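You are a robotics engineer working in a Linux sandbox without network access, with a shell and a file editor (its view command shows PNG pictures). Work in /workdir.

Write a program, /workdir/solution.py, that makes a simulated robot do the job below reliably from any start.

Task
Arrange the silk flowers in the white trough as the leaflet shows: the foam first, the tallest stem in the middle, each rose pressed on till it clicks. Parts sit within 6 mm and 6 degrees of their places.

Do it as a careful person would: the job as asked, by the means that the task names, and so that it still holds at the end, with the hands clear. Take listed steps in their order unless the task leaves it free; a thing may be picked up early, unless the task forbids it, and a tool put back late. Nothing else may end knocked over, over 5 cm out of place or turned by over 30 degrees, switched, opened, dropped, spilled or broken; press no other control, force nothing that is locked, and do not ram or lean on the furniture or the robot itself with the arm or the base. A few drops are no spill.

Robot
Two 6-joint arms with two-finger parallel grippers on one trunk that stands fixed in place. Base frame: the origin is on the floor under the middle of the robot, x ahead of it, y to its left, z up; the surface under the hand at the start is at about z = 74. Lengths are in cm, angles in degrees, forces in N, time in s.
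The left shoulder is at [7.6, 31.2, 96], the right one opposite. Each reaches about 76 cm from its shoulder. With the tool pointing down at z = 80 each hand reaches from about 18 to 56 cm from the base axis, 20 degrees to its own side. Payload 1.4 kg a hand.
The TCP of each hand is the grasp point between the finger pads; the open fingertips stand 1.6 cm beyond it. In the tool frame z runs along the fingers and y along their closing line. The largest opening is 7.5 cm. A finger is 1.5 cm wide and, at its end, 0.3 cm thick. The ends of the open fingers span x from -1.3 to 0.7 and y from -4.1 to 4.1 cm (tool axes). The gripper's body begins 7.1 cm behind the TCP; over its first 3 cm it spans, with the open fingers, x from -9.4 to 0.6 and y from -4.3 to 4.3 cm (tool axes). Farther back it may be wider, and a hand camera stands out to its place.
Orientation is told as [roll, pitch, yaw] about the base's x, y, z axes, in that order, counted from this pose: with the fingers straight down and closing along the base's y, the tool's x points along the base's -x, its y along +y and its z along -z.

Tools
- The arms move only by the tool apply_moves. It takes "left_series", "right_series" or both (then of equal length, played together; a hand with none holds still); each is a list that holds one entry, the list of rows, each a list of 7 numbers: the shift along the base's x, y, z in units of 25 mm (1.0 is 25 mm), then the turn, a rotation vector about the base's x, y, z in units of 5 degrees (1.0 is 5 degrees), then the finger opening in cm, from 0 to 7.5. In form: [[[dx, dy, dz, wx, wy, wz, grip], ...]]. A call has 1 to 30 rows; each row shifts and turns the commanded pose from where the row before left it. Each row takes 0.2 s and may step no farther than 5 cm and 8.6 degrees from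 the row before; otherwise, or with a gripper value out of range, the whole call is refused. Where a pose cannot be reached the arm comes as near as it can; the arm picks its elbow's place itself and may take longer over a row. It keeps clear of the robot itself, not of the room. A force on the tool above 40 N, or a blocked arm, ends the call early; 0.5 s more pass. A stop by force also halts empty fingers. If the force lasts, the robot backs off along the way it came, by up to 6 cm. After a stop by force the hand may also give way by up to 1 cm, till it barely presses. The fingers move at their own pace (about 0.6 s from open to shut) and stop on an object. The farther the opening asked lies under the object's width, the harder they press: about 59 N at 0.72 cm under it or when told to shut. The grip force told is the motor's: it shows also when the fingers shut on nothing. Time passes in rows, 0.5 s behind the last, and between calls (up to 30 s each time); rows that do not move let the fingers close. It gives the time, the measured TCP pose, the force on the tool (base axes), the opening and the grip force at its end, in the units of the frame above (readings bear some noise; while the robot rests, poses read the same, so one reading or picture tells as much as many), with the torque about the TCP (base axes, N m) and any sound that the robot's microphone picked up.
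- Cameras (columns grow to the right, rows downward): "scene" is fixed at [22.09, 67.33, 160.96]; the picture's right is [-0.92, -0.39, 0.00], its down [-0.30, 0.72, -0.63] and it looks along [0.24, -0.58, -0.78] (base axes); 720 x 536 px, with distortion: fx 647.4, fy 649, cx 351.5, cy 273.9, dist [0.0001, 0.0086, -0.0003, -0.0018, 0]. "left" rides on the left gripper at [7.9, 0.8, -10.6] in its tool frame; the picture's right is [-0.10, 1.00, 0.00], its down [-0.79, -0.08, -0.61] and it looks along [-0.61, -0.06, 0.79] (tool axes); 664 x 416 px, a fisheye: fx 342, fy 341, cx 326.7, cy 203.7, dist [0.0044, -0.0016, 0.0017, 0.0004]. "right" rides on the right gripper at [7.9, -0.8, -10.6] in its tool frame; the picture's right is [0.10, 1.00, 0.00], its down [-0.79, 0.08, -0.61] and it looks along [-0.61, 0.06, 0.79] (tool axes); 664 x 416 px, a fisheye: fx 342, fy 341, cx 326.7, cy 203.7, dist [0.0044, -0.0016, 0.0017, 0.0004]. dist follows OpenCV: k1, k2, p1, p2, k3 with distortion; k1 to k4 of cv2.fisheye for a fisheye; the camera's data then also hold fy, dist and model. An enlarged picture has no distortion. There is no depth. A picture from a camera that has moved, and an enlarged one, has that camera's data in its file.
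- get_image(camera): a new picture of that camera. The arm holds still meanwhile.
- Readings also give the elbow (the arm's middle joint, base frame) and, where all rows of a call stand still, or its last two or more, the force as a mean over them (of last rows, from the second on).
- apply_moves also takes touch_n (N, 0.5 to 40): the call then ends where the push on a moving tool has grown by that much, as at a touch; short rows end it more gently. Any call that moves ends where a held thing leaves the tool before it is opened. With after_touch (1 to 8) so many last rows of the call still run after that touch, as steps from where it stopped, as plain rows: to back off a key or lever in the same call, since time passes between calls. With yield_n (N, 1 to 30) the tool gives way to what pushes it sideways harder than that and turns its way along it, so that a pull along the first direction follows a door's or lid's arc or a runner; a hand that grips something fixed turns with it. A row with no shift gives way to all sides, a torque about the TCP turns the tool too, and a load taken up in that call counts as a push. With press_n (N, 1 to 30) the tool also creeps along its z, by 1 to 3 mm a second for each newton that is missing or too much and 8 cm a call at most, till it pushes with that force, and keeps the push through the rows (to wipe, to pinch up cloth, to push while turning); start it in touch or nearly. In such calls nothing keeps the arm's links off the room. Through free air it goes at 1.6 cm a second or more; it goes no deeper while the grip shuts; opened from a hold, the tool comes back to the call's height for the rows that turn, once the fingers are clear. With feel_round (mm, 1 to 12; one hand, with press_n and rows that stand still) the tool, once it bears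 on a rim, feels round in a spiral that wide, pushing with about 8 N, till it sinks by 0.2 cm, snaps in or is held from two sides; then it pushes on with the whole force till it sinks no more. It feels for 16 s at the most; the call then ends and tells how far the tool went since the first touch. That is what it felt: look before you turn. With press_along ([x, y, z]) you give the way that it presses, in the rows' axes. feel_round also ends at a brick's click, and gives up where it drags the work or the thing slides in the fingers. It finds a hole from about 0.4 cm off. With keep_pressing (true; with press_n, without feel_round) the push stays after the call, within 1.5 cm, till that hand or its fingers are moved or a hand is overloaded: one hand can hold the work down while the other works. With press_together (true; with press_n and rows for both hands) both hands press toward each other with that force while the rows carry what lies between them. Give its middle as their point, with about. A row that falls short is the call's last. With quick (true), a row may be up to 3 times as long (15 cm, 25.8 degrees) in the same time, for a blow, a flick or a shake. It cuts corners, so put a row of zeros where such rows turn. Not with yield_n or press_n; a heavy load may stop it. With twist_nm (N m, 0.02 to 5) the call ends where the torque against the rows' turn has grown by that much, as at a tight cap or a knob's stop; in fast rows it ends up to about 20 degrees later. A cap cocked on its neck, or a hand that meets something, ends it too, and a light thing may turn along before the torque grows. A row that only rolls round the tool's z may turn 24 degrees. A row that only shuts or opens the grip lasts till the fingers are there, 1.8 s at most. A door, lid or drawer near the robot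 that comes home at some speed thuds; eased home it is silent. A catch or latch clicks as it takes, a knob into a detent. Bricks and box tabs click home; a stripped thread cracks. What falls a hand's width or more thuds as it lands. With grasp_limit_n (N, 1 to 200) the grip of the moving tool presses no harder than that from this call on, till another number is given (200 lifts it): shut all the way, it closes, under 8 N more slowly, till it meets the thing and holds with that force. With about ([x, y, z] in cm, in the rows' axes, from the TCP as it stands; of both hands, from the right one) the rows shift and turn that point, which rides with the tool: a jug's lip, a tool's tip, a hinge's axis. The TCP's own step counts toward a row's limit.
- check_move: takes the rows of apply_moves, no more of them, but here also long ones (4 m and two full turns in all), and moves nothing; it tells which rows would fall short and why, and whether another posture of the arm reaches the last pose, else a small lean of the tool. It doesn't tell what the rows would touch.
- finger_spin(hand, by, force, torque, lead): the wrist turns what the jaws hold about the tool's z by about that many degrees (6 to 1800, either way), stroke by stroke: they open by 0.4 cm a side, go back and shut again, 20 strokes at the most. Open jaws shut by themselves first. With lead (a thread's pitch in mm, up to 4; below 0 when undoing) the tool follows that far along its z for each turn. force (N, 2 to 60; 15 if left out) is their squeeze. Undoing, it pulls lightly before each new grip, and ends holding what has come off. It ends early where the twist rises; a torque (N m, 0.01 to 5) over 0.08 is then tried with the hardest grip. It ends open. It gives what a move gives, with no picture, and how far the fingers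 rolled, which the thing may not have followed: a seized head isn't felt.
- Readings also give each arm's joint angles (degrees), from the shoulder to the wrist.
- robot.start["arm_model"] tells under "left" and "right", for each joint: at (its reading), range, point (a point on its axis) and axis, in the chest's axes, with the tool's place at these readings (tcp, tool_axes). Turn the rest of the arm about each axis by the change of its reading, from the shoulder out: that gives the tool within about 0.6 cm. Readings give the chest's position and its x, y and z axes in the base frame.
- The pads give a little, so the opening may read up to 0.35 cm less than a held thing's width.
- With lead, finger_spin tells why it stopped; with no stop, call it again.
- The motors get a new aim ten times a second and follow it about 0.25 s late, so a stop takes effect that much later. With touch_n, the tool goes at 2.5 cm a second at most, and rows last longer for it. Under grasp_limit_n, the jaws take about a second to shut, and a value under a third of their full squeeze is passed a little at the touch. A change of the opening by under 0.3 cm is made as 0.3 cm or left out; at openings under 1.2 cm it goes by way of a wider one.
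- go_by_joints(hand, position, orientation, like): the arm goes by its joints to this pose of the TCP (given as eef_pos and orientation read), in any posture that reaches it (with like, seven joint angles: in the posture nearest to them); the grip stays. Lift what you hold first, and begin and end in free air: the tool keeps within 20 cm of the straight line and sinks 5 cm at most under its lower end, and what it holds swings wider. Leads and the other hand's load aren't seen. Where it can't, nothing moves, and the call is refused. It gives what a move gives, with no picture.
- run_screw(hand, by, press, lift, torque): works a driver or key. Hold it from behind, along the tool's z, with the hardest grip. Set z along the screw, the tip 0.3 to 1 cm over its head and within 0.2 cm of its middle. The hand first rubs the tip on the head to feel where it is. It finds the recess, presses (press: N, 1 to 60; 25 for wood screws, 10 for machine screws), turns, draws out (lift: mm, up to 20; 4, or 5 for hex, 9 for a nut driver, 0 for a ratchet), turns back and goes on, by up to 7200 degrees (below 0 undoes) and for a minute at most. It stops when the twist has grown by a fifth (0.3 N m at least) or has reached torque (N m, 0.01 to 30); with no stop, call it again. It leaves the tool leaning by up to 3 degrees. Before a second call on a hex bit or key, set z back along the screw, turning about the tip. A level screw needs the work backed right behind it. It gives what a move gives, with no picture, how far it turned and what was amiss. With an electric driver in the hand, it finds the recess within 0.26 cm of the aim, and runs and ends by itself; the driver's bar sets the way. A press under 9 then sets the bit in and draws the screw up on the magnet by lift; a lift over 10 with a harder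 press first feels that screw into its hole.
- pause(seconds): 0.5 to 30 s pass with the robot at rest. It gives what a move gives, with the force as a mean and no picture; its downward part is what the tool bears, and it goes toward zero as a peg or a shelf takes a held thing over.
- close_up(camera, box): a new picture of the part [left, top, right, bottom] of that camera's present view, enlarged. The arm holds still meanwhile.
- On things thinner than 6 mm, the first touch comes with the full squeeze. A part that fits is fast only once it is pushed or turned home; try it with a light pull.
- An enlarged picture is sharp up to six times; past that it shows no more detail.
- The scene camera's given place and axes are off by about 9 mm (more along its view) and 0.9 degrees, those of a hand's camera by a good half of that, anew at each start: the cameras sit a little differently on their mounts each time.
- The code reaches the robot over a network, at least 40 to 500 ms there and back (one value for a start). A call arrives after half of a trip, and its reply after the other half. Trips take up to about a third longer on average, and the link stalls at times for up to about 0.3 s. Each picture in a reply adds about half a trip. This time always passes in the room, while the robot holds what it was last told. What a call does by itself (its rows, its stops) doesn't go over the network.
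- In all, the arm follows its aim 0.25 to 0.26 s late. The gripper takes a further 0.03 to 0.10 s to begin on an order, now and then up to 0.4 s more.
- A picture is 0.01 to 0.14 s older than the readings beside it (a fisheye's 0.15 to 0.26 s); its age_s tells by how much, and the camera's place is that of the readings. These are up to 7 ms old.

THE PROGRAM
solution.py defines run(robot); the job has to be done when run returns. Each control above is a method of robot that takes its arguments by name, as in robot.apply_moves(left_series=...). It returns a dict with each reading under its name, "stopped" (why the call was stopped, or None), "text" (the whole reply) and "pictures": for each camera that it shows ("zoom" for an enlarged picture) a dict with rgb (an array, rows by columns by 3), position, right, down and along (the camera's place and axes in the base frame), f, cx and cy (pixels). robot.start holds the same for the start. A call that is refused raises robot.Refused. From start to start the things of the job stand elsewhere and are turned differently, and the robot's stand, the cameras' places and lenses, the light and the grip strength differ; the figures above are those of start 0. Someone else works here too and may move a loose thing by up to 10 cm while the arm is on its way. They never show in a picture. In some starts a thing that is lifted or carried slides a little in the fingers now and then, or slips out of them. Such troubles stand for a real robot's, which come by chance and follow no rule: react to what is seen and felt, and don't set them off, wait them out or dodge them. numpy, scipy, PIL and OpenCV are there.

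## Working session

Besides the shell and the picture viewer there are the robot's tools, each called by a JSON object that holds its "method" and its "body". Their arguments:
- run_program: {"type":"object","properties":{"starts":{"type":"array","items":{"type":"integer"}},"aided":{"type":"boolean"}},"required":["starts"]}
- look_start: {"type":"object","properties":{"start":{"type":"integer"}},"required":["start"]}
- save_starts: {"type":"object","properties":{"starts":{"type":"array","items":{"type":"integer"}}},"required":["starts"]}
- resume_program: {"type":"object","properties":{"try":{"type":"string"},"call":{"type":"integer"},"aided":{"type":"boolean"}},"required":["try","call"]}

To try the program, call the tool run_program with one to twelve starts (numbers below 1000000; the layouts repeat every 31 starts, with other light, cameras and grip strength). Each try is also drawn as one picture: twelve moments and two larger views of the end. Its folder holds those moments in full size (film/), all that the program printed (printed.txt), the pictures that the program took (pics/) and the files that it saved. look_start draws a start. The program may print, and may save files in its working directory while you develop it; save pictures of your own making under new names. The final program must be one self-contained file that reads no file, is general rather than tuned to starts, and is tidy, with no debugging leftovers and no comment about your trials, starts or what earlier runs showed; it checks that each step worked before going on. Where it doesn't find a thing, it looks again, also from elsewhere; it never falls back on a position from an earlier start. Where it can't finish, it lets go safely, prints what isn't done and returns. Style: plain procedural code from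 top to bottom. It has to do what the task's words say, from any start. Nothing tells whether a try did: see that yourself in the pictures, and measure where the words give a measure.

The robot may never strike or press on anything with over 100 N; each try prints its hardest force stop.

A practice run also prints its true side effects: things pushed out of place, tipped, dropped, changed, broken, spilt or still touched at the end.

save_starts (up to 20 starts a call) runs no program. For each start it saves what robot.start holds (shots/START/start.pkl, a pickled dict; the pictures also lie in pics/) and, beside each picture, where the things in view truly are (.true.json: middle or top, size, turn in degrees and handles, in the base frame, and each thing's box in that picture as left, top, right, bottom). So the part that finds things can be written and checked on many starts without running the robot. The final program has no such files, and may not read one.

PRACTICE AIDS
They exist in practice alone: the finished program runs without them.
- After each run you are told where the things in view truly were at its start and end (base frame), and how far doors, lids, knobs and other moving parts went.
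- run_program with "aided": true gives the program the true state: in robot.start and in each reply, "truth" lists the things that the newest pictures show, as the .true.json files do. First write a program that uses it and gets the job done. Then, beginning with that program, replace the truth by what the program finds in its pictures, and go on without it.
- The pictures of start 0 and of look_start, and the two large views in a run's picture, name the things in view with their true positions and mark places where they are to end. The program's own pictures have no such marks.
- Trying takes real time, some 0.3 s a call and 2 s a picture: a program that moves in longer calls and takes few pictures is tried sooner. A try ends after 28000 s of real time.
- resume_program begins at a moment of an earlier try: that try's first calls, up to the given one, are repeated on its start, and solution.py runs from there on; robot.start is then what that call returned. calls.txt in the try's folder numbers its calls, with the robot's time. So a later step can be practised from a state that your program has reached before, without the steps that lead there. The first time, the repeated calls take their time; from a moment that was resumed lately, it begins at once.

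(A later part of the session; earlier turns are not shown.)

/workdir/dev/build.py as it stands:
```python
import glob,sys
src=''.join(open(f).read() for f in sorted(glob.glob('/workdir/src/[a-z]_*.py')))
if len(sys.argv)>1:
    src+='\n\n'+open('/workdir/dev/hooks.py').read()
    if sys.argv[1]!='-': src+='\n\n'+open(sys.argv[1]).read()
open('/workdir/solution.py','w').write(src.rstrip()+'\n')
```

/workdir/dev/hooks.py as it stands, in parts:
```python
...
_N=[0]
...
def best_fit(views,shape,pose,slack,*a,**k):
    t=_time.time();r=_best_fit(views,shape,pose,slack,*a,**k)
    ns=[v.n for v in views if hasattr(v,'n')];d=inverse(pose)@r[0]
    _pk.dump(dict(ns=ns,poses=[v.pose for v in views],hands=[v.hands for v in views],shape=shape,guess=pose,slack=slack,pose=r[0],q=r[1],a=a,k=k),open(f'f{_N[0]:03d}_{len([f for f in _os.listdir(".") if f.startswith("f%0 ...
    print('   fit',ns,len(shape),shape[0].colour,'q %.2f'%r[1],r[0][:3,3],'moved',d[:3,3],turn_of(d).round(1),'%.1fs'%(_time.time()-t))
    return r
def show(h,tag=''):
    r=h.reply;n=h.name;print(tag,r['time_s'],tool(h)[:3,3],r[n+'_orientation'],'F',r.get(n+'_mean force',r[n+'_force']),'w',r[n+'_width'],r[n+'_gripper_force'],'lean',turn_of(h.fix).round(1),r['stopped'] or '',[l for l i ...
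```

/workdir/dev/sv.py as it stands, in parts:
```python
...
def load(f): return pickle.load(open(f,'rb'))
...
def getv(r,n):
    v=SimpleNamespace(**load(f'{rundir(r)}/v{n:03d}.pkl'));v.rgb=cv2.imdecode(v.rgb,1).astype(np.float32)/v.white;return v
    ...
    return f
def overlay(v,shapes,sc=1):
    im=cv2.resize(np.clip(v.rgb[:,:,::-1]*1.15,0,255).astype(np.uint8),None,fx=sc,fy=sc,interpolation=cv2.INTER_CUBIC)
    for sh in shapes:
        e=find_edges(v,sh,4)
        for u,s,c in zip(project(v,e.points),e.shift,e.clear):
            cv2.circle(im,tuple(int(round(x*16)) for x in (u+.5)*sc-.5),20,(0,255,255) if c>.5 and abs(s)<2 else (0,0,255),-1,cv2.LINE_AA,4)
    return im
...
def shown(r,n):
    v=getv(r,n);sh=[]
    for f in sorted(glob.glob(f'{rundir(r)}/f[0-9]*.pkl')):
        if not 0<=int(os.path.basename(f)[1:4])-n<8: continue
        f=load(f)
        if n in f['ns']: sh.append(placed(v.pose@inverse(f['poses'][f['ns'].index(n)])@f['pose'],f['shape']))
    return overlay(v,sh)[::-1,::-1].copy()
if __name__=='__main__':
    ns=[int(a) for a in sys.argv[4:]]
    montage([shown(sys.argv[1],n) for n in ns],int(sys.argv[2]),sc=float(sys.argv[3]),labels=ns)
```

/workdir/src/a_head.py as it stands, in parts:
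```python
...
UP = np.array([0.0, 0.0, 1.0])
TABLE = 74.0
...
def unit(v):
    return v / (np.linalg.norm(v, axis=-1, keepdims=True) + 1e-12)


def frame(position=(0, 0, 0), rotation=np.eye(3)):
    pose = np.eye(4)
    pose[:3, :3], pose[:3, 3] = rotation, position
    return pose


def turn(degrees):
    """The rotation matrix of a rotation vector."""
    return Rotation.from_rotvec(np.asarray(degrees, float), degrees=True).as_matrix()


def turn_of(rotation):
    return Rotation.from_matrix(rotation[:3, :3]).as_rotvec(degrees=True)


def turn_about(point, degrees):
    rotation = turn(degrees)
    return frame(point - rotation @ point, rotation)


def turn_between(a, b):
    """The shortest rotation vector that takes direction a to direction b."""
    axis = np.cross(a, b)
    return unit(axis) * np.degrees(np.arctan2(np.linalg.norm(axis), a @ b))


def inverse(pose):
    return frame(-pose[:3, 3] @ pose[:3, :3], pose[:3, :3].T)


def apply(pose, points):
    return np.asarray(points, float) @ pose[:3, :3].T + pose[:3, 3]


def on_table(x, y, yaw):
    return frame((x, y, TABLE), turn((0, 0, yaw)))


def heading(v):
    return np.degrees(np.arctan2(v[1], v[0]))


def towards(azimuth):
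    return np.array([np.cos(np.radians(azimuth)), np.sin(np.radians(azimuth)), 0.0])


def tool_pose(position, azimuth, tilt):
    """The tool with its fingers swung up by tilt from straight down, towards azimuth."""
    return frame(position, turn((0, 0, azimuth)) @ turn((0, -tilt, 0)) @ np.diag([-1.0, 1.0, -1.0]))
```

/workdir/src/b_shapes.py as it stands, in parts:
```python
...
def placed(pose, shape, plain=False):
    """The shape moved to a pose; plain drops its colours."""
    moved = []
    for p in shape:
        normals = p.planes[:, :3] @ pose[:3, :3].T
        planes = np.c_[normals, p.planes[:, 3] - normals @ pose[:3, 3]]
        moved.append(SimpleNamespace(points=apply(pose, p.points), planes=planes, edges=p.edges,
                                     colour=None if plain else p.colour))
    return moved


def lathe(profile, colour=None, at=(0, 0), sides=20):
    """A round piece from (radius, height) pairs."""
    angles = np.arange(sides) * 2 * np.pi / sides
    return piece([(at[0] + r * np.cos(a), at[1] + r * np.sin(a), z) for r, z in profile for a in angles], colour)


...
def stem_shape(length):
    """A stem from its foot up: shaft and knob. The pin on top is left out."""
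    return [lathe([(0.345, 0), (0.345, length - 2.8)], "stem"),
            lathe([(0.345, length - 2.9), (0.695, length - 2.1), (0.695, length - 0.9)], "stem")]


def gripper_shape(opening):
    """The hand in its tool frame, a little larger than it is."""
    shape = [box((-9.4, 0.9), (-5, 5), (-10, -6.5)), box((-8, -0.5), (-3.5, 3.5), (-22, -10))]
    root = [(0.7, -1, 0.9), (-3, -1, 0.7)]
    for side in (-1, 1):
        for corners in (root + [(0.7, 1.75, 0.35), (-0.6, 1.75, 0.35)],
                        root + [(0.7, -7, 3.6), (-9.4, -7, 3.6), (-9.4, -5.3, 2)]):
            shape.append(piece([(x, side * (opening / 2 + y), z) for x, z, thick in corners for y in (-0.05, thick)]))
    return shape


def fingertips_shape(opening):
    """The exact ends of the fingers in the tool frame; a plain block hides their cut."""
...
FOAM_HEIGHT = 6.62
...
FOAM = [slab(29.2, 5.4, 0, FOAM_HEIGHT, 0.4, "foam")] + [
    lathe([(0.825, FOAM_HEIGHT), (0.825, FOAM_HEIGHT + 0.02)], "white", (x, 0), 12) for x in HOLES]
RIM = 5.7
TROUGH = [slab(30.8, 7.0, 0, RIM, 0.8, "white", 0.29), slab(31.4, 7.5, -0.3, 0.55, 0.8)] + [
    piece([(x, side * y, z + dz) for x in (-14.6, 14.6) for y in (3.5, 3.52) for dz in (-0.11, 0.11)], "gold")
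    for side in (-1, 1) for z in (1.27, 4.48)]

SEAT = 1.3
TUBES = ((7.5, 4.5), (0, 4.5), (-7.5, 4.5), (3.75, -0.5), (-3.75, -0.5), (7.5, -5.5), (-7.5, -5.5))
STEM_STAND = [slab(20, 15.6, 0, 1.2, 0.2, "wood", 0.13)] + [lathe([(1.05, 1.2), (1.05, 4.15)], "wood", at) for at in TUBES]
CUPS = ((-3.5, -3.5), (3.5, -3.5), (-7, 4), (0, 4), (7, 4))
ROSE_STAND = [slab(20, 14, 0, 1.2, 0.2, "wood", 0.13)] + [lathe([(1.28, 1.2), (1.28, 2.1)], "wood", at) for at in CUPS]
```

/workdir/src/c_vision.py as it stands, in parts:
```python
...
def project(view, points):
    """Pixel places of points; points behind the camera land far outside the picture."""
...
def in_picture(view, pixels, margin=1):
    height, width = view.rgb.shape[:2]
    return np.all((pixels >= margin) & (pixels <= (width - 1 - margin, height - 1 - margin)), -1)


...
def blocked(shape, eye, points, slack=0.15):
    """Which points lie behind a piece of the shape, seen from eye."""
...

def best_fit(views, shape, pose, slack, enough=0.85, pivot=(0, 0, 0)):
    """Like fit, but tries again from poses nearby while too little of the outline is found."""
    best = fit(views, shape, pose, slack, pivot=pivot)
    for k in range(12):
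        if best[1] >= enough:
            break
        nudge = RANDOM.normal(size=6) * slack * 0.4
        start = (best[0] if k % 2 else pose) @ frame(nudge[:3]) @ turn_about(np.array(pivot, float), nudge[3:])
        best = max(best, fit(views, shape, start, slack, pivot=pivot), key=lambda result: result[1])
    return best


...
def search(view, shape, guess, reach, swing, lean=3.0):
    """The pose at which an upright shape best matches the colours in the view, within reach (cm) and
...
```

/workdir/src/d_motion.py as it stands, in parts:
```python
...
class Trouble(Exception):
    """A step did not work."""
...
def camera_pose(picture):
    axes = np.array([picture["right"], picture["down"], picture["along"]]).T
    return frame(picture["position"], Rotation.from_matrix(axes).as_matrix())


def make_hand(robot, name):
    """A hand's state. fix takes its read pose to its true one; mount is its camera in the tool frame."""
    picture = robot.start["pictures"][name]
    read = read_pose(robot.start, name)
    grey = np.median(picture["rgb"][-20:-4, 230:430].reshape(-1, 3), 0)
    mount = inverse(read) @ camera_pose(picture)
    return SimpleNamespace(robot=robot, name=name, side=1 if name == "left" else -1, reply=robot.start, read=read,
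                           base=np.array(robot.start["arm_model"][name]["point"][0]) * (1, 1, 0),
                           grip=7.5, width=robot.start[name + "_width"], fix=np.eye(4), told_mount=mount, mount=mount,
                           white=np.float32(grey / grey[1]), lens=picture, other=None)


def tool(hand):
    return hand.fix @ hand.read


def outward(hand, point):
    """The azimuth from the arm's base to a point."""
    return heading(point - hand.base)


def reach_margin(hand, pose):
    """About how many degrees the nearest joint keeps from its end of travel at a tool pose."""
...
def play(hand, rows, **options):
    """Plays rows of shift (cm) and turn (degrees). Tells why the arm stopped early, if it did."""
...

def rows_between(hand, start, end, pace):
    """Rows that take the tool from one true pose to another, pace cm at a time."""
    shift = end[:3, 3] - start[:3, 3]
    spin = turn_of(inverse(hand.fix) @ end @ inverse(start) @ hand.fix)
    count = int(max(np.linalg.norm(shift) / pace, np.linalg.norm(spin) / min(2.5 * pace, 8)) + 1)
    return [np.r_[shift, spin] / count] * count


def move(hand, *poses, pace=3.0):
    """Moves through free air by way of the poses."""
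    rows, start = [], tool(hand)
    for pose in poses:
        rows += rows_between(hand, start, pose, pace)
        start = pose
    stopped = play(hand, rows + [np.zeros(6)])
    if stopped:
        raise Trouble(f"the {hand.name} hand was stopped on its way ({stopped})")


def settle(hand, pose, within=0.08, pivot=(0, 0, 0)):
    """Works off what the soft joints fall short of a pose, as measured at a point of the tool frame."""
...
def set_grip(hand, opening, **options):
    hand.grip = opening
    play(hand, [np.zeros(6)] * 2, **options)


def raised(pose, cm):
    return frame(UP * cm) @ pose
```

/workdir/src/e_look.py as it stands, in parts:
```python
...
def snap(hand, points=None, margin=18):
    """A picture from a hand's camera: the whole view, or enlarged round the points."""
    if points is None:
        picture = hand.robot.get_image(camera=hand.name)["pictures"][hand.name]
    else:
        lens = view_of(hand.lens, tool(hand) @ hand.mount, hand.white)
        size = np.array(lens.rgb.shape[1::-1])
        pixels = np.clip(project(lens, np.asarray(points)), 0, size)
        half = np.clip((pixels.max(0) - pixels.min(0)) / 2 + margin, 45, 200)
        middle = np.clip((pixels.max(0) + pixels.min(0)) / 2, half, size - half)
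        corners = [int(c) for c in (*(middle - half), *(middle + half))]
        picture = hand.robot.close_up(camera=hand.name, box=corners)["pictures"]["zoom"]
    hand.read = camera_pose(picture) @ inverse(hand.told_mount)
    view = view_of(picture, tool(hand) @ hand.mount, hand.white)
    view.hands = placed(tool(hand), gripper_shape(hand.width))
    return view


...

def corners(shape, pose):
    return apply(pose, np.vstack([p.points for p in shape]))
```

View /workdir/tmp/a.png

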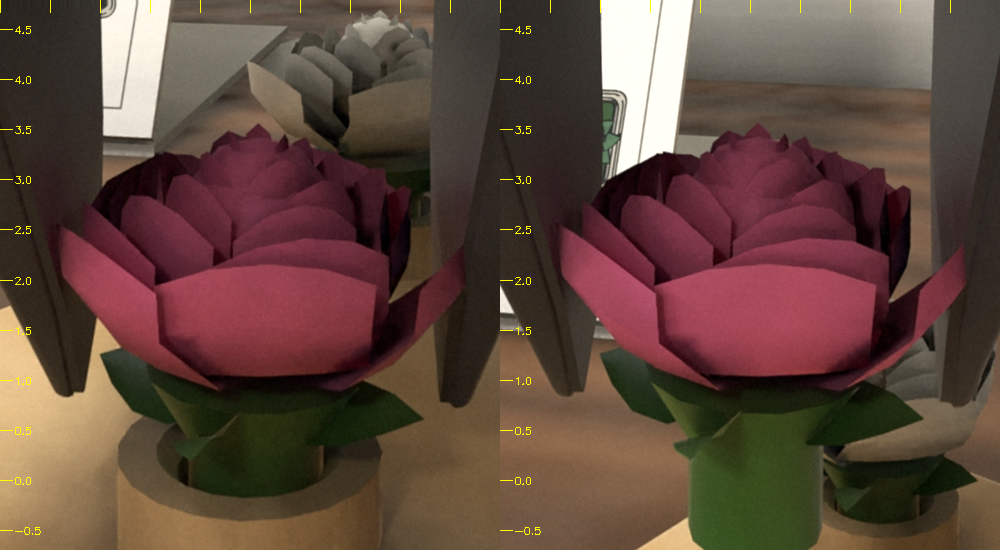

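```bash
cd /workdir; python3 - <<'E'
import re
def sub(f,a,b,n=1):
    s=open(f).read();assert a in s,(f,a);open(f,'w').write(s.replace(a,b) if n==0 else s.replace(a,b,n))
sub('src/b_shapes.py','''    return [lathe([(0.345, 0), (0.345, length - 2.8)], "stem"),
            lathe([(0.345, length - 2.9), (0.695, length - 2.1), (0.695, length - 0.9)], "stem")]
''','''    return [lathe([(0.2, 0), (0.3, 0.2), (0.3, length - 2.8)], "stem", sides=12),
            lathe([(0.3, length - 2.9), (0.65, length - 2.1), (0.65, length - 0.9)], "stem"),
            lathe([(0.21, length - 0.9), (0.21, length)], sides=6)]


def rose_shape(colour):
    """A rose from its foot up: socket, sepals and bloom."""
    return [lathe([(0.6, 0), (0.665, 0.08), (0.665, 1.2)], "green"),
            lathe([(0.7, 0.95), (1.7, 1.2), (1.7, 1.8)], sides=10),
            lathe([(1.0, 1.7), (1.9, 2.9), (1.8, 3.3), (0.6, 4.0)], colour, sides=10)]
''')
sub('src/b_shapes.py','"""A stem from its foot up: shaft and knob. The pin on top is left out."""','"""A stem from its foot up: shaft, knob and pin."""')
sub('src/b_shapes.py','''box((-8, -0.5), (-3.5, 3.5), (-22, -10))]''','''box((-8, -0.5), (-3.5, 3.5), (-26, -10)),
             box((-1, 9.3), (-2.2, 2.2), (-13, -9.3))]''')
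sub('src/b_shapes.py','''SEAT = 1.3
''','''SPRIG = [lathe([(0.2, 0), (0.3, 0.2), (0.3, 6.5)], "stem", sides=12),
         lathe([(0.6, 5.8), (2.0, 7.0), (1.9, 10.5), (0.8, 13.0)], sides=8)]

SEAT = 1.3
''')
s=open('src/c_vision.py').read().replace('view.hands','view.cover')
s=s.replace('''    for p in shape:
        gap, rate = -(p.planes[:, :3] @ eye + p.planes[:, 3]), rays @ p.planes[:, :3].T
        t = gap / np.where(np.abs(rate) < 1e-12, 1e-12, rate)
        enter = np.where(rate < 0, t, 0).max(1)
        hidden |= enter < np.minimum(np.where(rate >= 0, t, np.inf).min(1), reach)
    return hidden
''','''    sights = unit(rays)
    for p in shape:
        middle = p.points.mean(0)
        near = np.sum(np.cross(sights, middle - eye) ** 2, 1) < np.sum((p.points - middle) ** 2, 1).max()
        if near.any():
            gap, rate = -(p.planes[:, :3] @ eye + p.planes[:, 3]), rays[near] @ p.planes[:, :3].T
            t = gap / np.where(np.abs(rate) < 1e-12, 1e-12, rate)
            enter = np.where(rate < 0, t, 0).max(1)
            hidden[near] |= enter < np.minimum(np.where(rate >= 0, t, np.inf).min(1), reach[near])
    return hidden
''')
s=s.replace('def best_fit(views, shape, pose, slack, enough=0.85, pivot=(0, 0, 0)):','def best_fit(views, shape, pose, slack, enough=0.85, pivot=(0, 0, 0), tries=8):').replace('for k in range(12):\n        if best[1]','for k in range(tries):\n        if best[1]')
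open('src/c_vision.py','w').write(s)

s=open('src/d_motion.py').read()
s=s.replace('''    """A hand's state. fix takes its read pose to its true one; mount is its camera in the tool frame."""''','''    """A hand's state. offset and askew take its read pose to its true one; mount is its camera in the tool frame."""''')
s=s.replace('def make_hand(robot, name):','def make_hand(robot, name, things):')
s=s.replace('''grip=7.5, width=robot.start[name + "_width"], fix=np.eye(4), told_mount=mount, mount=mount,
                           white=np.float32(grey / grey[1]), lens=picture, other=None)''','''grip=7.5, width=robot.start[name + "_width"], offset=np.zeros(3), askew=np.eye(3),
                           told_mount=mount, mount=mount, white=np.float32(grey / grey[1]), lens=picture,
                           things=things, other=None)''')
s=s.replace('''    return hand.fix @ hand.read
''','''    return frame(hand.read[:3, 3] + hand.offset, hand.read[:3, :3] @ hand.askew)


def correct(hand, pose):
    """Takes note of where the tool truly is."""
    hand.offset, hand.askew = pose[:3, 3] - hand.read[:3, 3], hand.read[:3, :3].T @ pose[:3, :3]
''')
s=s.replace('''def rows_between(hand, start, end, pace):
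    """Rows that take the tool from one true pose to another, pace cm at a time."""
    shift = end[:3, 3] - start[:3, 3]
    spin = turn_of(inverse(hand.fix) @ end @ inverse(start) @ hand.fix)
''','''def rows_between(start, end, pace):
    """Rows that take the tool from one pose to another, pace cm at a time."""
    shift, spin = end[:3, 3] - start[:3, 3], turn_of(end @ inverse(start))
''').replace('rows_between(hand, start, pose, pace)','rows_between(start, pose, pace)')
open('src/d_motion.py','w').write(s)
E
git -C /workdir init -q 2>/dev/null; rm -f src/e_look.py
cat > src/e_world.py <<'E'
# ---------------------------------------------------------------- the things and the room between them

def make_thing(name, shape, local, on=None):
    """A thing at the pose local on another thing, in a hand, or (on is None) in the base frame."""
    ends = np.vstack([p.points[p.edges[:, :2]] for p in shape])
    cloud = np.vstack([np.linspace(a, b, int(np.linalg.norm(b - a) / 0.6) + 2) for a, b in ends])
    cloud = cloud[np.unique(np.round(cloud / 0.4), axis=0, return_index=True)[1]]
    return SimpleNamespace(name=name, shape=shape, cloud=cloud, local=local, on=on, doubt=None, fast=False)


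def where(thing):
    if thing is None:
        return np.eye(4)
    return tool(thing) if hasattr(thing, "robot") else where(thing.on) @ thing.local


def attach(thing, on, pose):
    thing.on, thing.local = on, inverse(where(on)) @ pose


def rides_on(thing, carrier):
    return thing is carrier or (getattr(thing, "on", None) is not None and rides_on(thing.on, carrier))


def whole(thing, things):
    """A thing's shape with all that rides on it; only what is fast to it keeps its colours."""
    shape = list(thing.shape)
    for part in things:
        if part.on is thing:
            shape += placed(part.local, whole(part, things), plain=not part.fast)
    return shape


def obstacles(hand, *ignored):
    """Points on everything that a hand has to keep clear of."""
    clouds = [apply(where(t), t.cloud) for t in hand.things
              if not any(rides_on(t, carrier) for carrier in (hand, *ignored))]
    other = make_thing("hand", gripper_shape(hand.other.width), np.eye(4))
    return np.vstack(clouds + [apply(tool(hand.other), other.cloud)])


def clearance(shape, pose, points):
    """How far a shape at a pose keeps from the points and the table, at least."""
    points = apply(inverse(pose), points)
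    least = min(5.0, corners(shape, pose)[:, 2].min() - TABLE)
    for p in shape:
        near = points[np.all((points > p.points.min(0) - least) & (points < p.points.max(0) + least), 1)]
        if len(near):
            least = min(least, (near @ p.planes[:, :3].T + p.planes[:, 3]).max(1).min())
    return least


def loaded(hand):
    """The hand's shape with what it holds."""
    return gripper_shape(hand.width) + [p for t in hand.things if t.on is hand for p in placed(t.local, t.shape)]


def path(start, end):
    poses = [start]
    for row in rows_between(start, end, 2.0):
        poses.append(frame(poses[-1][:3, 3] + row[:3], turn(row[3:]) @ poses[-1][:3, :3]))
    return poses


def travel(hand, goal):
    """Moves to a pose in free air, over or round whatever stands in between."""
    start, body, points = tool(hand), loaded(hand), obstacles(hand)
    wanted = min(3.0, clearance(body, start, points) - 0.2, clearance(body, goal, points) - 0.2)
    routes = []
    for rise, back in ((0, 0), (3, 0), (6, 0), (6, 6), (10, 0), (10, 8), (15, 0), (15, 8), (20, 0), (20, 10), (26, 6)):
        height = min(start[2, 3], goal[2, 3]) + rise
        a, b = (frame(-back * towards(outward(hand, p[:3, 3]))) @ raised(p, max(0, height - p[2, 3])) for p in (start, goal))
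        across = path(a, b)
        ends = min(clearance(body, p, points) for p in path(start, a) + path(b, goal)) - wanted
        middle = min(clearance(body, p, points) for p in across) - 2.5
        reach = min(reach_margin(hand, p) for p in across) / 10
        routes.append((min(ends, middle, reach), a, b))
        if routes[-1][0] >= 0:
            break
    _, a, b = max(routes, key=lambda route: route[0])
    move(hand, a, b, goal)
    if np.linalg.norm(tool(hand)[:3, 3] - goal[:3, 3]) > 1.2:
        move(hand, goal)


E
cat > src/f_look.py <<'E'
# ---------------------------------------------------------------- looking

def view_of(picture, pose, white):
    return SimpleNamespace(rgb=picture["rgb"].astype(np.float32) / white, pose=pose, f=picture["f"],
                           fy=picture.get("fy", picture["f"]), cx=picture["cx"], cy=picture["cy"],
                           dist=picture.get("dist"), model=picture.get("model"), cover=[])


def snap(hand, points=None, margin=18):
    """A picture from a hand's camera: the whole view, or enlarged round the points."""
    if points is None:
        picture = hand.robot.get_image(camera=hand.name)["pictures"][hand.name]
    else:
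        lens = view_of(hand.lens, tool(hand) @ hand.mount, hand.white)
        size = np.array(lens.rgb.shape[1::-1])
        pixels = np.clip(project(lens, np.asarray(points)), 0, size)
        half = np.clip((pixels.max(0) - pixels.min(0)) / 2 + margin, 45, 200)
        middle = np.clip((pixels.max(0) + pixels.min(0)) / 2, half, size - half)
        box = [int(c) for c in (*(middle - half), *(middle + half))]
        picture = hand.robot.close_up(camera=hand.name, box=box)["pictures"]["zoom"]
    hand.read = camera_pose(picture) @ inverse(hand.told_mount)
    return view_of(picture, tool(hand) @ hand.mount, hand.white)


def screened(view, hand, thing):
    """The view, with everything noted that may hide parts of the thing."""
    view.cover = [p for h in (hand, hand.other) for p in placed(tool(h), gripper_shape(h.width))]
    view.cover += [p for t in hand.things if not rides_on(t, thing) for p in placed(where(t), t.shape, plain=True)]
    return view


def calibrate(hand):
    """Finds how the camera sits on the hand, from the open fingertips against the far background."""
    tips = fingertips_shape(hand.width)
    best = (0, None)
    for azimuth, tilt in ((15, 62), (35, 70), (0, 75)):
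        move(hand, tool_pose(hand.base + (30, 0, 104), hand.side * azimuth, tilt))
        view = snap(hand, corners([p for p in tips if p.colour], tool(hand)), 25)
        pose, quality = best_fit([view], tips, tool(hand), (0.6, 0.6, 0.6, 0.1, 0.1, 0.6), 0.9)
        best = max(best, (quality, inverse(pose) @ view.pose), key=lambda b: b[0])
        if quality > 0.8:
            break
    if best[0] < 0.5:
        raise Trouble(f"the {hand.name} camera does not show the fingertips")
    hand.mount = best[1]


def anchor(hand, view, thing, pose):
    """A thing that stands on the table was seen at a pose. Shares the difference out between the
    thing's place and the hand's errors (a Kalman step), so that the hand and its view agree with it."""
    relative = inverse(tool(hand)) @ pose
    tcp, seen = hand.read[:3, 3], hand.read @ relative
    seen = turn_about(tcp, turn_between(seen[:3, 2], UP)) @ seen
    lever = np.r_[np.radians(np.cross(UP, seen[:3, 3] - tcp)[:2]), 1]
    noise = 3.0 ** 2 * np.outer(lever, lever) + np.diag([0.5, 0.5, 0.3]) ** 2
    state = np.r_[thing.local[:2, 3], heading(thing.local[:3, 0])]
    news = np.r_[seen[:2, 3], heading(seen[:3, 0])] - state
    news[2] = (news[2] + 180) % 360 - 180
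    if thing.doubt is None or news @ np.linalg.solve(thing.doubt + noise, news) > 16:
        thing.doubt = np.eye(3) * 1e4
    gain = thing.doubt @ np.linalg.inv(thing.doubt + noise)
    thing.doubt = thing.doubt - gain @ thing.doubt + np.diag([0.1, 0.1, 0.3]) ** 2
    thing.local = on_table(*(state + gain @ news))
    correct(hand, thing.local @ inverse(relative))
    view.pose = tool(hand) @ hand.mount


def sight(hand, thing, reach=6.0, swing=15.0):
    """Looks for a thing on the table from where the hand is. Gives the view, or None if it isn't seen."""
    shape, slack = whole(thing, hand.things), (2, 2, 2, 5, 5, 5)
    view = screened(snap(hand), hand, thing)
    pose, quality = best_fit([view], shape, thing.local, slack, tries=0)
    if quality < 0.8:
        guess, _ = search(view, shape, thing.local, reach, swing)
        pose, quality = max((pose, quality), best_fit([view], shape, guess, slack, 0.7, tries=4), key=lambda r: r[1])
    if quality < 0.55 or np.linalg.norm(turn_between(pose[:3, 2], UP)) > 12:
        return None
    anchor(hand, view, thing, pose)
    return view


def close_look(hand, thing, points, margin=18):
    """An enlarged view of the points, with the hand anchored on a thing in it; None if that isn't seen."""
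    view = screened(snap(hand, points, margin), hand, thing)
    pose, quality = best_fit([view], whole(thing, hand.things), thing.local, (1, 1, 1, 2, 2, 2), 0.7, tries=3)
    if quality < 0.6:
        return None
    anchor(hand, view, thing, pose)
    return view


def view_pose(hand, point, azimuth, elevation, distance, lift=16):
    """The tool pose from which the camera sees a point, lift degrees clear of the fingertips."""
    pose = tool_pose((0, 0, 0), azimuth, 52.4 + lift - elevation)
    sight_line = towards(azimuth) * np.cos(np.radians(elevation)) - UP * np.sin(np.radians(elevation))
    return frame(point - sight_line * distance - apply(pose, hand.told_mount[:3, 3])) @ pose


def lookout(hand, points, azimuth, elevation, distance, swings=(0, -8, 8, -16, 16)):
    """A free pose near the wished one from which the hand's camera sees the points."""
    middle = (points.max(0) + points.min(0)) / 2
    body, near = loaded(hand), obstacles(hand)
    other = placed(tool(hand.other), gripper_shape(hand.other.width))
    lens = view_of(hand.lens, np.eye(4), hand.white)
    wishes = [(abs(a) / 8 + abs(e) / 8 + abs(d) / 4, a, e, d)
              for a in swings for e in (0, -8, 8, 16, -16) for d in (0, 4, -4, 8, 13)]
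    found = []
    for cost, a, e, d in sorted(wishes):
        if found and cost > min(f[0] for f in found):
            break
        pose = view_pose(hand, middle, azimuth + a, elevation + e, distance + d)
        if reach_margin(hand, pose) < 5 or clearance(body, pose, near) < 3:
            continue
        lens.pose = pose @ hand.mount
        seen = in_picture(lens, project(lens, points), 15) & ~blocked(other + placed(pose, body), lens.pose[:3, 3], points)
        found.append((cost + 12 * (1 - seen.mean()), pose))
    if not found:
        raise Trouble(f"the {hand.name} hand finds no place to look from")
    return min(found, key=lambda f: f[0])[1]


def locate(hand, thing):
    """Finds a thing on the table near its last known place, from one lookout after another."""
    for swing, elevation, distance, reach in ((0, 50, 34, 9), (0, 62, 40, 15), (25, 55, 40, 15), (-25, 55, 40, 15)):
        points = apply(thing.local, thing.cloud[::20])
        travel(hand, lookout(hand, points, outward(hand, thing.local[:3, 3]) + swing, elevation, distance))
        if sight(hand, thing, reach, 37.5):
            return
    raise Trouble(f"the {thing.name} is not to be seen")


def stereo(hand, ground, points, azimuths, elevation, distance):
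    """Two enlarged views of the points from different sides, as poses on the thing ground.
    The hand starts at the nearer lookout."""
    local = apply(inverse(ground.local), points)
    facing = heading(tool(hand)[:3, 1]) - 90
    views = []
    for azimuth in sorted(azimuths, key=lambda a: abs(a - facing)):
        travel(hand, lookout(hand, apply(ground.local, local), azimuth, elevation, distance))
        view = close_look(hand, ground, apply(ground.local, local))
        if view is None and sight(hand, ground, 12):
            view = close_look(hand, ground, apply(ground.local, local))
        if view is None:
            raise Trouble(f"the {ground.name} is not where it was")
        views.append((view, inverse(ground.local) @ view.pose, tool(hand) @ inverse(view.pose)))
    for view, relative, _ in views:
        view.pose = ground.local @ relative
    return [view for view, _, _ in views]


E
python3 - <<'E'
s=open('/workdir/src/b_shapes.py').read()
s=s.replace('''def lathe(''','''def corners(shape, pose):
    return apply(pose, np.vstack([p.points for p in shape]))


def lathe(''',1)
open('/workdir/src/b_shapes.py','w').write(s)
for f in ('/workdir/dev/hooks.py','/workdir/dev/sv.py'):
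    s=open(f).read().replace('v.hands','v.cover').replace("'lean',turn_of(h.fix).round(1)","'off',h.offset,'ask',turn_of(h.askew).round(1)");open(f,'w').write(s)
E
python3 - <<'E'
import json
for s in (0,3,12):
  for t in json.load(open(f'/workdir/shots/{s}/pics/000_scene.true.json'))['things']:
    if 'stem' not in t['name'] and 'rose' not in t['name'] and 'sprig' not in t['name']: print(t)
E
```

```text
{'name': 'white trough', 'centre': [50.7, 4.6, 76.9], 'size': [30.8, 7.0, 5.8], 'yaw': -91.0, 'tilt': 0, 'foot_top_z': [74.0, 79.7], 'box': [288, 191, 401, 353]}
{'name': 'foam block', 'centre': [36.7, 4.1, 77.3], 'size': [29.2, 5.4, 6.6], 'yaw': -90.0, 'tilt': 0, 'foot_top_z': [74.0, 80.6], 'box': [382, 210, 472, 340]}
{'name': 'flower head stand', 'centre': [44.7, -31.8, 75.1], 'size': [20.0, 14.0, 2.2], 'yaw': -73.0, 'tilt': 0, 'foot_top_z': [74.0, 76.1], 'box': [410, 116, 485, 190]}
{'name': 'white trough', 'centre': [49.7, 4.1, 76.9], 'size': [30.8, 7.0, 5.8], 'yaw': -90.0, 'tilt': 0, 'foot_top_z': [74.0, 79.7], 'box': [353, 231, 451, 334]}
{'name': 'foam block', 'centre': [36.7, 4.1, 77.3], 'size': [29.2, 5.4, 6.6], 'yaw': -90.0, 'tilt': 0, 'foot_top_z': [74.0, 80.6], 'box': [307, 281, 435, 419]}
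{'name': 'flower head stand', 'centre': [45.5, -28.7, 75.1], 'size': [20.0, 14.0, 2.2], 'yaw': -116.0, 'tilt': 0, 'foot_top_z': [74.0, 76.1], 'box': [503, 379, 613, 521]}
{'name': 'white trough', 'centre': [49.7, 4.1, 76.9], 'size': [30.8, 7.0, 5.8], 'yaw': -90.0, 'tilt': 0, 'foot_top_z': [74.0, 79.7], 'box': [322, 252, 381, 345]}
{'name': 'foam block', 'centre': [36.7, 5.4, 77.3], 'size': [29.2, 5.4, 6.6], 'yaw': -86.0, 'tilt': 0, 'foot_top_z': [74.0, 80.6], 'box': [343, 303, 411, 375]}
{'name': 'flower head stand', 'centre': [54.4, -31.0, 75.1], 'size': [20.0, 14.0, 2.2], 'yaw': -98.0, 'tilt': 0, 'foot_top_z': [74.0, 76.1], 'box': [351, 200, 432, 253]}
```

View /workdir/start0/pics/000_scene.png

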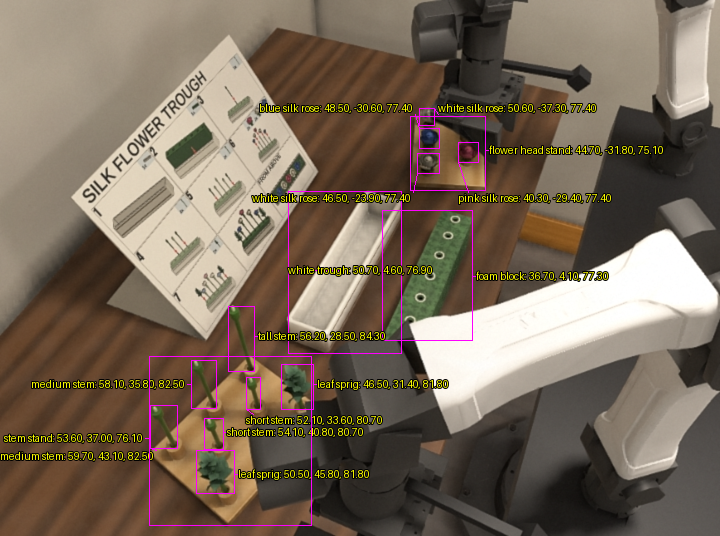

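```bash
cd /workdir; cat runs/010_start10/calls.txt | head -8; python3 - <<'E'
def sub(f,a,b):
    s=open(f).read();assert a in s,(f,a);open(f,'w').write(s.replace(a,b,1))
sub('src/f_look.py','''    view.cover = [p for h in (hand, hand.other) for p in placed(tool(h), gripper_shape(h.width))]
''','''    view.cover = placed(view.pose @ inverse(hand.mount), gripper_shape(hand.width))
    view.cover += placed(tool(hand.other), gripper_shape(hand.other.width))
''')
sub('src/f_look.py','''        views.append((view, inverse(ground.local) @ view.pose, tool(hand) @ inverse(view.pose)))
    for view, relative, _ in views:
        view.pose = ground.local @ relative
    return [view for view, _, _ in views]
''','''        views.append((view, inverse(ground.local) @ view.pose))
    for view, relative in views:
        view.pose = ground.local @ relative
    return [view for view, _ in views]
''')
E
cat > src/g_steps.py <<'E'
# ---------------------------------------------------------------- the steps

def make_things():
    """The things of the job, at the places where the search for them begins."""
    trough = make_thing("trough", TROUGH, on_table(49, 4, -90))
    foam = make_thing("foam", FOAM, on_table(37, 1, -90))
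    stem_stand = make_thing("stem stand", STEM_STAND, on_table(50, 37, -90))
    rose_stand = make_thing("rose stand", ROSE_STAND, on_table(50, -29, -90))
    kinds = [("tall stem", 17.9), ("medium stem", 14.3), ("medium stem", 14.3), ("short stem", 10.7), ("short stem", 10.7)]
    shapes = [(name, stem_shape(length)) for name, length in kinds] + [("leaf sprig", SPRIG)] * 2
    stems = [make_thing(name, shape, frame((*at, SEAT)), stem_stand) for (name, shape), at in zip(shapes, TUBES)]
    roses = [make_thing(colour + " rose", rose_shape(colour), frame((*at, SEAT)), rose_stand)
             for colour, at in zip(("pink", "blue", "white", "blue", "white"), CUPS)]
    return trough, foam, stem_stand, rose_stand, stems, roses


def park(hand):
    travel(hand, tool_pose(hand.base + (26, 0, 106), 0, 35))


E
cat >> dev/hooks.py <<'E'
class Counted:
    def __init__(s,robot,n=0): s.r=robot;s.n=n;s.start=robot.start;s.Refused=robot.Refused
    def __getattr__(s,name):
        f=getattr(s.r,name)
        def g(**k):
            r=f(**k);s.n+=1
            if r.get('stopped') or r.get('sound') or 'sound' in r['text']: print('   !! call',s.n,name,'stopped:',r.get('stopped'),'| sound:',r.get('sound'),[l for l in r['text'].split('\n') if 'sound' in l])
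            return r
        return g
def checkpoint(tag,L,*state):
    robot=L.robot;L.robot=L.other.robot=None
    _pk.dump((robot.n,_N[0],L,state),open(f'cp_{tag}.pkl','wb'));L.robot=L.other.robot=robot;print('== checkpoint',tag,'call',robot.n,'t',L.reply['time_s'])
def restore(run,tag,robot):
    import glob
    n,_N[0],L,state=_pk.load(open(glob.glob(f'/workdir/runs/{run}*/cp_{tag}.pkl')[0],'rb'));L.robot=L.other.robot=Counted(robot,n);return (L,L.other,*state)
def pp(p): return f'{p[:3,3]} lean {turn_between(UP,p[:3,2])[:2].round(1)} yaw {heading(p[:3,0]):.1f}'
E
cat > dev/x2.py <<'E'
def run(robot):
    robot=Counted(robot)
    trough,foam,stem_stand,rose_stand,stems,roses=S=make_things()
    things=[trough,foam,stem_stand,rose_stand,*stems,*roses]
    L,R=make_hand(robot,'left',things),make_hand(robot,'right',things);L.other=R;R.other=L
    for h in (L,R): calibrate(h)
    for h,t in ((L,stem_stand),(R,rose_stand),(R,trough)):
        locate(h,t);print(t.name,pp(t.local));show(h)
    park(R)
    locate(L,foam);print(pp(foam.local));show(L)
    for tilt in range(15,60,5):
        g=tool_pose((0,0,FOAM_HEIGHT+0.45),0,tilt)
        m=min(reach_margin(L,raised(p,z)@g) for p in (foam.local,trough.local) for z in (0,9));print(tilt,m)
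        if m>8: break
    travel(L,raised(foam.local,4)@g);print(sight(L,foam) is not None,pp(foam.local));show(L)
    move(L,raised(foam.local,2)@g);settle(L,raised(foam.local,2)@g);print(sight(L,foam) is not None,pp(foam.local));show(L)
    move(L,foam.local@g,pace=1);settle(L,foam.local@g);show(L)
    set_grip(L,0,grasp_limit_n=15);show(L,'shut');attach(foam,L,foam.local);print(foam.local@g)
    move(L,raised(tool(L),8),pace=1.5);show(L,'up')
    goal=raised(trough.local,RIM+1.5)
    travel(L,goal@inverse(foam.local));show(L,'over')
    checkpoint('over',L,S)
    for k in range(3):
        pts=np.r_[corners(TROUGH[:1],trough.local),corners(FOAM[:1],where(foam))][::7]
        views=stereo(R,trough,pts,(25,60),30,40)
        pose,q=best_fit([screened(v,R,foam) for v in views],FOAM,where(foam),(1.5,1.5,1.5,5,5,5),.7)
        correct(L,pose@inverse(foam.local));print('foam in trough frame',pp(inverse(trough.local)@pose));show(L);show(R)
        goal=raised(trough.local,RIM+.7);move(L,goal@inverse(foam.local),pace=1);settle(L,goal@inverse(foam.local))
    checkpoint('aligned',L,S)
    for k in range(8):
        st=play(L,[(0,0,-.25,0,0,0)]*4,touch_n=6);show(L,'down');print(pp(inverse(trough.local)@where(foam)))
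        if st: break
    set_grip(L,7);show(L,'open');move(L,raised(tool(L),8));attach(foam,trough,raised(trough.local,.5));park(L)
    views=stereo(R,trough,corners(TROUGH[:1],trough.local)[::7],(25,60),45,32)
    pose,q=best_fit([screened(v,R,foam) for v in views],FOAM,where(foam),(.5,.5,.5,2,2,2),.7);attach(foam,trough,pose);print(pp(foam.local))
    foam.fast=True
    checkpoint('foam',L,S)
E
python3 dev/build.py dev/x2.py
```

```text
1 2.6 s apply_moves
2 2.8 s close_up
3 5.8 s apply_moves
4 6.0 s close_up
5 8.2 s apply_moves
6 8.4 s get_image
7 9.3 s close_up
8 11.3 s apply_moves
```

{"method": "run_program", "body": {"starts": [10]}}

```text
start 10: the program crashed; ended at 19 s after 12 calls; force stops 0; side effects: none; picture: runs/011_start10/film.png
truly, at the start (base frame, cm): white trough middle [49.7, 4.1, 76.9], turned -90.0 degrees; foam block middle [36.7, 4.1, 77.3], turned -90.0 degrees; short stem middle [51.0, 40.5, 80.7], turned -94.0 degrees; medium stem middle [56.0, 43.9, 82.5], turned -94.0 degrees; tall stem middle [55.4, 28.8, 84.3], turned -94.0 degrees; medium stem middle [55.9, 36.3, 82.5], turned -94.0 degrees; short stem middle [50.5, 33.0, 80.7], turned -94.0 degrees; leaf sprig middle [46.4, 44.7, 81.8], turned -94.0 degrees; leaf sprig middle [45.4, 29.7, 81.8], turned -94.0 degrees; blue silk rose middle [45.4, -29.3, 77.4], turned -118.0 degrees; white silk rose middle [50.4, -35.9, 77.4], turned -118.0 degrees; pink silk rose middle [48.6, -23.1, 77.4], turned -118.0 degrees; white silk rose middle [56.9, -23.6, 77.4], turned -118.0 degrees; blue silk rose middle [53.6, -29.7, 77.4], turned -118.0 degrees; flower head stand middle [50.1, -27.9, 75.1], turned -118.0 degrees; stem stand middle [51.2, 36.7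, 76.1], turned -94.0 degrees
truly, at the end (base frame, cm): white trough middle [49.7, 4.1, 76.9], turned -90.0 degrees; foam block middle [36.7, 4.1, 77.3], turned -90.0 degrees; short stem middle [51.0, 40.5, 80.7], turned -94.0 degrees; medium stem middle [56.0, 43.9, 82.5], turned -94.0 degrees; tall stem middle [55.4, 28.8, 84.3], turned -94.0 degrees; medium stem middle [55.9, 36.3, 82.5], turned -94.0 degrees; short stem middle [50.5, 33.0, 80.7], turned -94.0 degrees; leaf sprig middle [46.4, 44.7, 81.8], turned -94.0 degrees; leaf sprig middle [45.4, 29.7, 81.8], turned -94.0 degrees; blue silk rose middle [45.4, -29.3, 77.4], turned -118.0 degrees; white silk rose middle [50.4, -35.9, 77.4], turned -118.0 degrees; pink silk rose middle [48.6, -23.1, 77.4], turned -118.0 degrees; white silk rose middle [56.9, -23.6, 77.4], turned -118.0 degrees; blue silk rose middle [53.6, -29.7, 77.4], turned -118.0 degrees; stem stand middle [51.2, 36.7, 76.1], turned -94.0 degrees; flower head stand middle [50.1, -27.9, 75.1], turned -118.0 degrees
   fit [1] 4 dark q 0.97 [ 35.58  30.12 103.63] moved [ 0.54  0.2  -0.35] [ 0.   0.  -0.2] 0.0s
   fit [2] 4 dark q 1.00 [ 35.91 -30.15 103.97] moved [ 0.03 -0.14 -0.03] [-0.   0.   0.2] 0.0s
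   fit [3] 27 wood q 0.00 [50. 37. 74.] moved [0. 0. 0.] [0. 0. 0.] 0.0s
   fit [3] 27 wood q 0.00 [50.67 36.33 72.32] moved [0. 0. 0.] [0. 0. 0.] 0.2s
   fit [4] 27 wood q 0.00 [50. 37. 74.] moved [0. 0. 0.] [0. 0. 0.] 0.0s
   fit [4] 27 wood q 0.00 [50.53 36.28 71.85] moved [0. 0. 0.] [0. 0. 0.] 0.2s
   fit [5] 27 wood q 0.00 [50. 37. 74.] moved [0. 0. 0.] [0. 0. 0.] 0.0s
   fit [5] 27 wood q 0.00 [49.83 36.55 72.8 ] moved [0. 0. 0.] [0. 0. 0.] 0.2s
   fit [6] 27 wood q 0.00 [50. 37. 74.] moved [0. 0. 0.] [0. 0. 0.] 0.0s
   fit [6] 27 wood q 0.00 [50.55 35.58 71.88] moved [0. 0. 0.] [0. 0. 0.] 0.2s
Traceback (most recent call last):
  File "solution.py", line 815, in run
    locate(h,t);print(t.name,pp(t.local));show(h)
    ~~~~~~^^^^^
  File "solution.py", line 729, in locate
    raise Trouble(f"the {thing.name} is not to be seen")
<run_path>.Trouble: the stem stand is not to be seen
```

```bash
cd /workdir; sed -i 's/hidden\[near\] |= enter < np.minimum(np.where(rate >= 0, t, np.inf).min(1), reach\[near\])/hidden[near] |= (enter > 0) \& (enter < np.minimum(np.where(rate >= 0, t, np.inf).min(1), reach[near]))/' src/c_vision.py; grep -n "enter > 0" src/c_vision.py
python3 - <<'E'
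s=open('/workdir/dev/hooks.py').read()
s=s.replace("_N=[0]","""_N=[0]
_log=open('log.txt','w');_print=print
def print(*a): _print(*a,file=_log,flush=True)""",1)
open('/workdir/dev/hooks.py','w').write(s)
E
python3 dev/build.py dev/x2.py
```

```text
69:            hidden[near] |= (enter > 0) & (enter < np.minimum(np.where(rate >= 0, t, np.inf).min(1), reach[near]))
```

{"method": "run_program", "body": {"starts": [10]}}

```text
start 10: the program crashed; ended at 26 s after 16 calls; force stops 0; side effects: none; picture: runs/012_start10/film.png
truly, at the start (base frame, cm): white trough middle [49.7, 4.1, 76.9], turned -90.0 degrees; foam block middle [36.7, 4.1, 77.3], turned -90.0 degrees; short stem middle [51.0, 40.5, 80.7], turned -94.0 degrees; medium stem middle [56.0, 43.9, 82.5], turned -94.0 degrees; tall stem middle [55.4, 28.8, 84.3], turned -94.0 degrees; medium stem middle [55.9, 36.3, 82.5], turned -94.0 degrees; short stem middle [50.5, 33.0, 80.7], turned -94.0 degrees; leaf sprig middle [46.4, 44.7, 81.8], turned -94.0 degrees; leaf sprig middle [45.4, 29.7, 81.8], turned -94.0 degrees; blue silk rose middle [45.4, -29.3, 77.4], turned -118.0 degrees; white silk rose middle [50.4, -35.9, 77.4], turned -118.0 degrees; pink silk rose middle [48.6, -23.1, 77.4], turned -118.0 degrees; white silk rose middle [56.9, -23.6, 77.4], turned -118.0 degrees; blue silk rose middle [53.6, -29.7, 77.4], turned -118.0 degrees; flower head stand middle [50.1, -27.9, 75.1], turned -118.0 degrees; stem stand middle [51.2, 36.7, 76.1], turned -94.0 degrees
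truly, at the end (base frame, cm): white trough middle [49.7, 4.1, 76.9], turned -90.0 degrees; foam block middle [36.7, 4.1, 77.3], turned -90.0 degrees; short stem middle [51.0, 40.5, 80.7], turned -94.0 degrees; medium stem middle [56.0, 43.9, 82.5], turned -94.0 degrees; tall stem middle [55.4, 28.8, 84.3], turned -94.0 degrees; medium stem middle [55.9, 36.3, 82.5], turned -94.0 degrees; short stem middle [50.5, 33.0, 80.7], turned -94.0 degrees; leaf sprig middle [46.4, 44.7, 81.8], turned -94.0 degrees; leaf sprig middle [45.4, 29.7, 81.8], turned -94.0 degrees; blue silk rose middle [45.4, -29.3, 77.4], turned -118.0 degrees; white silk rose middle [50.4, -35.9, 77.4], turned -118.0 degrees; pink silk rose middle [48.6, -23.1, 77.4], turned -118.0 degrees; white silk rose middle [56.9, -23.6, 77.4], turned -118.0 degrees; blue silk rose middle [53.6, -29.7, 77.4], turned -118.0 degrees; stem stand middle [51.2, 36.7, 76.1], turned -94.0 degrees; flower head stand middle [50.1, -27.9, 75.1], turned -118.0 degrees
Traceback (most recent call last):
  File "solution.py", line 817, in run
    locate(h,t);print(t.name,pp(t.local));show(h)
    ~~~~~~^^^^^
  File "solution.py", line 729, in locate
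    raise Trouble(f"the {thing.name} is not to be seen")
<run_path>.Trouble: the trough is not to be seen
```

```bash
cd /workdir; cat $(ls -d runs/* | tail -1)/log.txt | cut -c1-200
```

```text
   fit [1] 4 dark q 0.97 [ 35.58  30.12 103.63] moved [ 0.54  0.21 -0.35] [ 0.   0.  -0.2] 0.0s
   fit [2] 4 dark q 1.00 [ 35.91 -30.15 104.03] moved [ 0.03 -0.14 -0.03] [-0.   0.   0.2] 0.0s
   fit [3] 27 wood q 0.59 [50.48 36.45 73.21] moved [ 0.55  0.48 -0.79] [-2.3 -0.3 -3.7] 0.0s
   fit [3] 27 wood q 0.60 [50.6  36.43 73.05] moved [0.04 0.08 0.43] [-2.9 -1.5 -0.8] 0.2s
stem stand [51.28 36.32 74.  ] lean [0. 0.] yaw -93.4
 9.0 [39.03 34.32 95.31] [0.1, -18.9, 9.2] F [-1.85, -0.85, -1.26] w 7.51 0.0 off [-0.    0.    0.59] ask [ 0.5 -1.7 -0.2]  
   fit [4] 21 wood q 0.08 [ 49.89 -29.13  74.18] moved [ 0.13 -0.11  0.18] [ 0.1 -0.3  0.1] 0.0s
   fit [4] 21 wood q 0.70 [ 50.99 -28.34  74.43] moved [-0.18 -1.08  1.38] [ 2.1 -5.5 -0.6] 0.0s
rose stand [ 50.17 -27.71  74.  ] lean [0. 0.] yaw -115.1
 12.4 [ 38.92 -28.58  93.4 ] [0.3, -19.1, 1.1] F [-2.26, 0.2, -1.21] w 7.51 0.1 off [ 0.   -0.    0.06] ask [-1.8  2.4  0.6]  
   fit [5] 6 white q 0.42 [49.39  5.16 74.31] moved [-1.16  0.39  0.31] [ 0.5 -1.   2.3] 0.0s
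   fit [5] 6 white q 0.47 [51.06  5.14 72.44] moved [-0.32 -1.66  2.13] [ 1.  -5.1 -6.1] 0.2s
   fit [6] 6 white q 0.48 [51.09  5.17 72.03] moved [-1.17  2.09 -1.97] [ 0.6 -1.2  2.2] 0.0s
   fit [6] 6 white q 0.49 [51.1   5.18 71.93] moved [-0.24 -0.44  1.4 ] [ 1.9 -1.1 -2.9] 0.2s
   fit [7] 6 white q 0.54 [50.51  4.71 72.76] moved [-0.71  1.51 -1.24] [2.9 0.  3.9] 0.0s
   fit [7] 6 white q 0.50 [50.54  5.06 72.34] moved [ 1.79 -1.26  2.31] [ 2.4 -2.4 -1. ] 0.2s
   fit [8] 6 white q 0.38 [49.27  6.2  74.6 ] moved [-2.2   0.27  0.6 ] [-0.2  0.4  1.7] 0.0s
   fit [8] 6 white q 0.38 [49.11  6.2  74.67] moved [-0.57  2.37 -0.99] [ 1.2 -1.1 -0.9] 0.2s
```

```bash
cd /workdir; python3 - <<'E'
import sys;sys.path.insert(0,'/workdir/dev')
s=open('/workdir/dev/sv.py').read()
s=s.replace("""        if n in f['ns']: sh.append(placed(v.pose@inverse(f['poses'][f['ns'].index(n)])@f['pose'],f['shape']))
    return overlay(v,sh)[::-1,::-1].copy()""","""        if n in f['ns']:
            i=f['ns'].index(n);key=(len(f['shape']),f['shape'][0].colour)
            if key not in sh or f['q']>sh[key][0]['q']: sh[key]=(f,i)
    im=np.clip(v.rgb[:,:,::-1]*1.15,0,255).astype(np.uint8)
    for f,i in sh.values():
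        v.pose=f['poses'][i];v.cover=f['hands'][i];im=overlay(v,[placed(f['pose'],f['shape'])],im=im)
    return im[::-1,::-1].copy()""").replace("v=getv(r,n);sh=[]","v=getv(r,n);sh={}")
s=s.replace("""def overlay(v,shapes,sc=1):
    im=cv2""","""def overlay(v,shapes,sc=1,im=None):
    if im is None: im=cv2""")
open('/workdir/dev/sv.py','w').write(s)
E
python3 dev/sv.py 012 2 1 3 5 6 8
```

```text
(no output)
```

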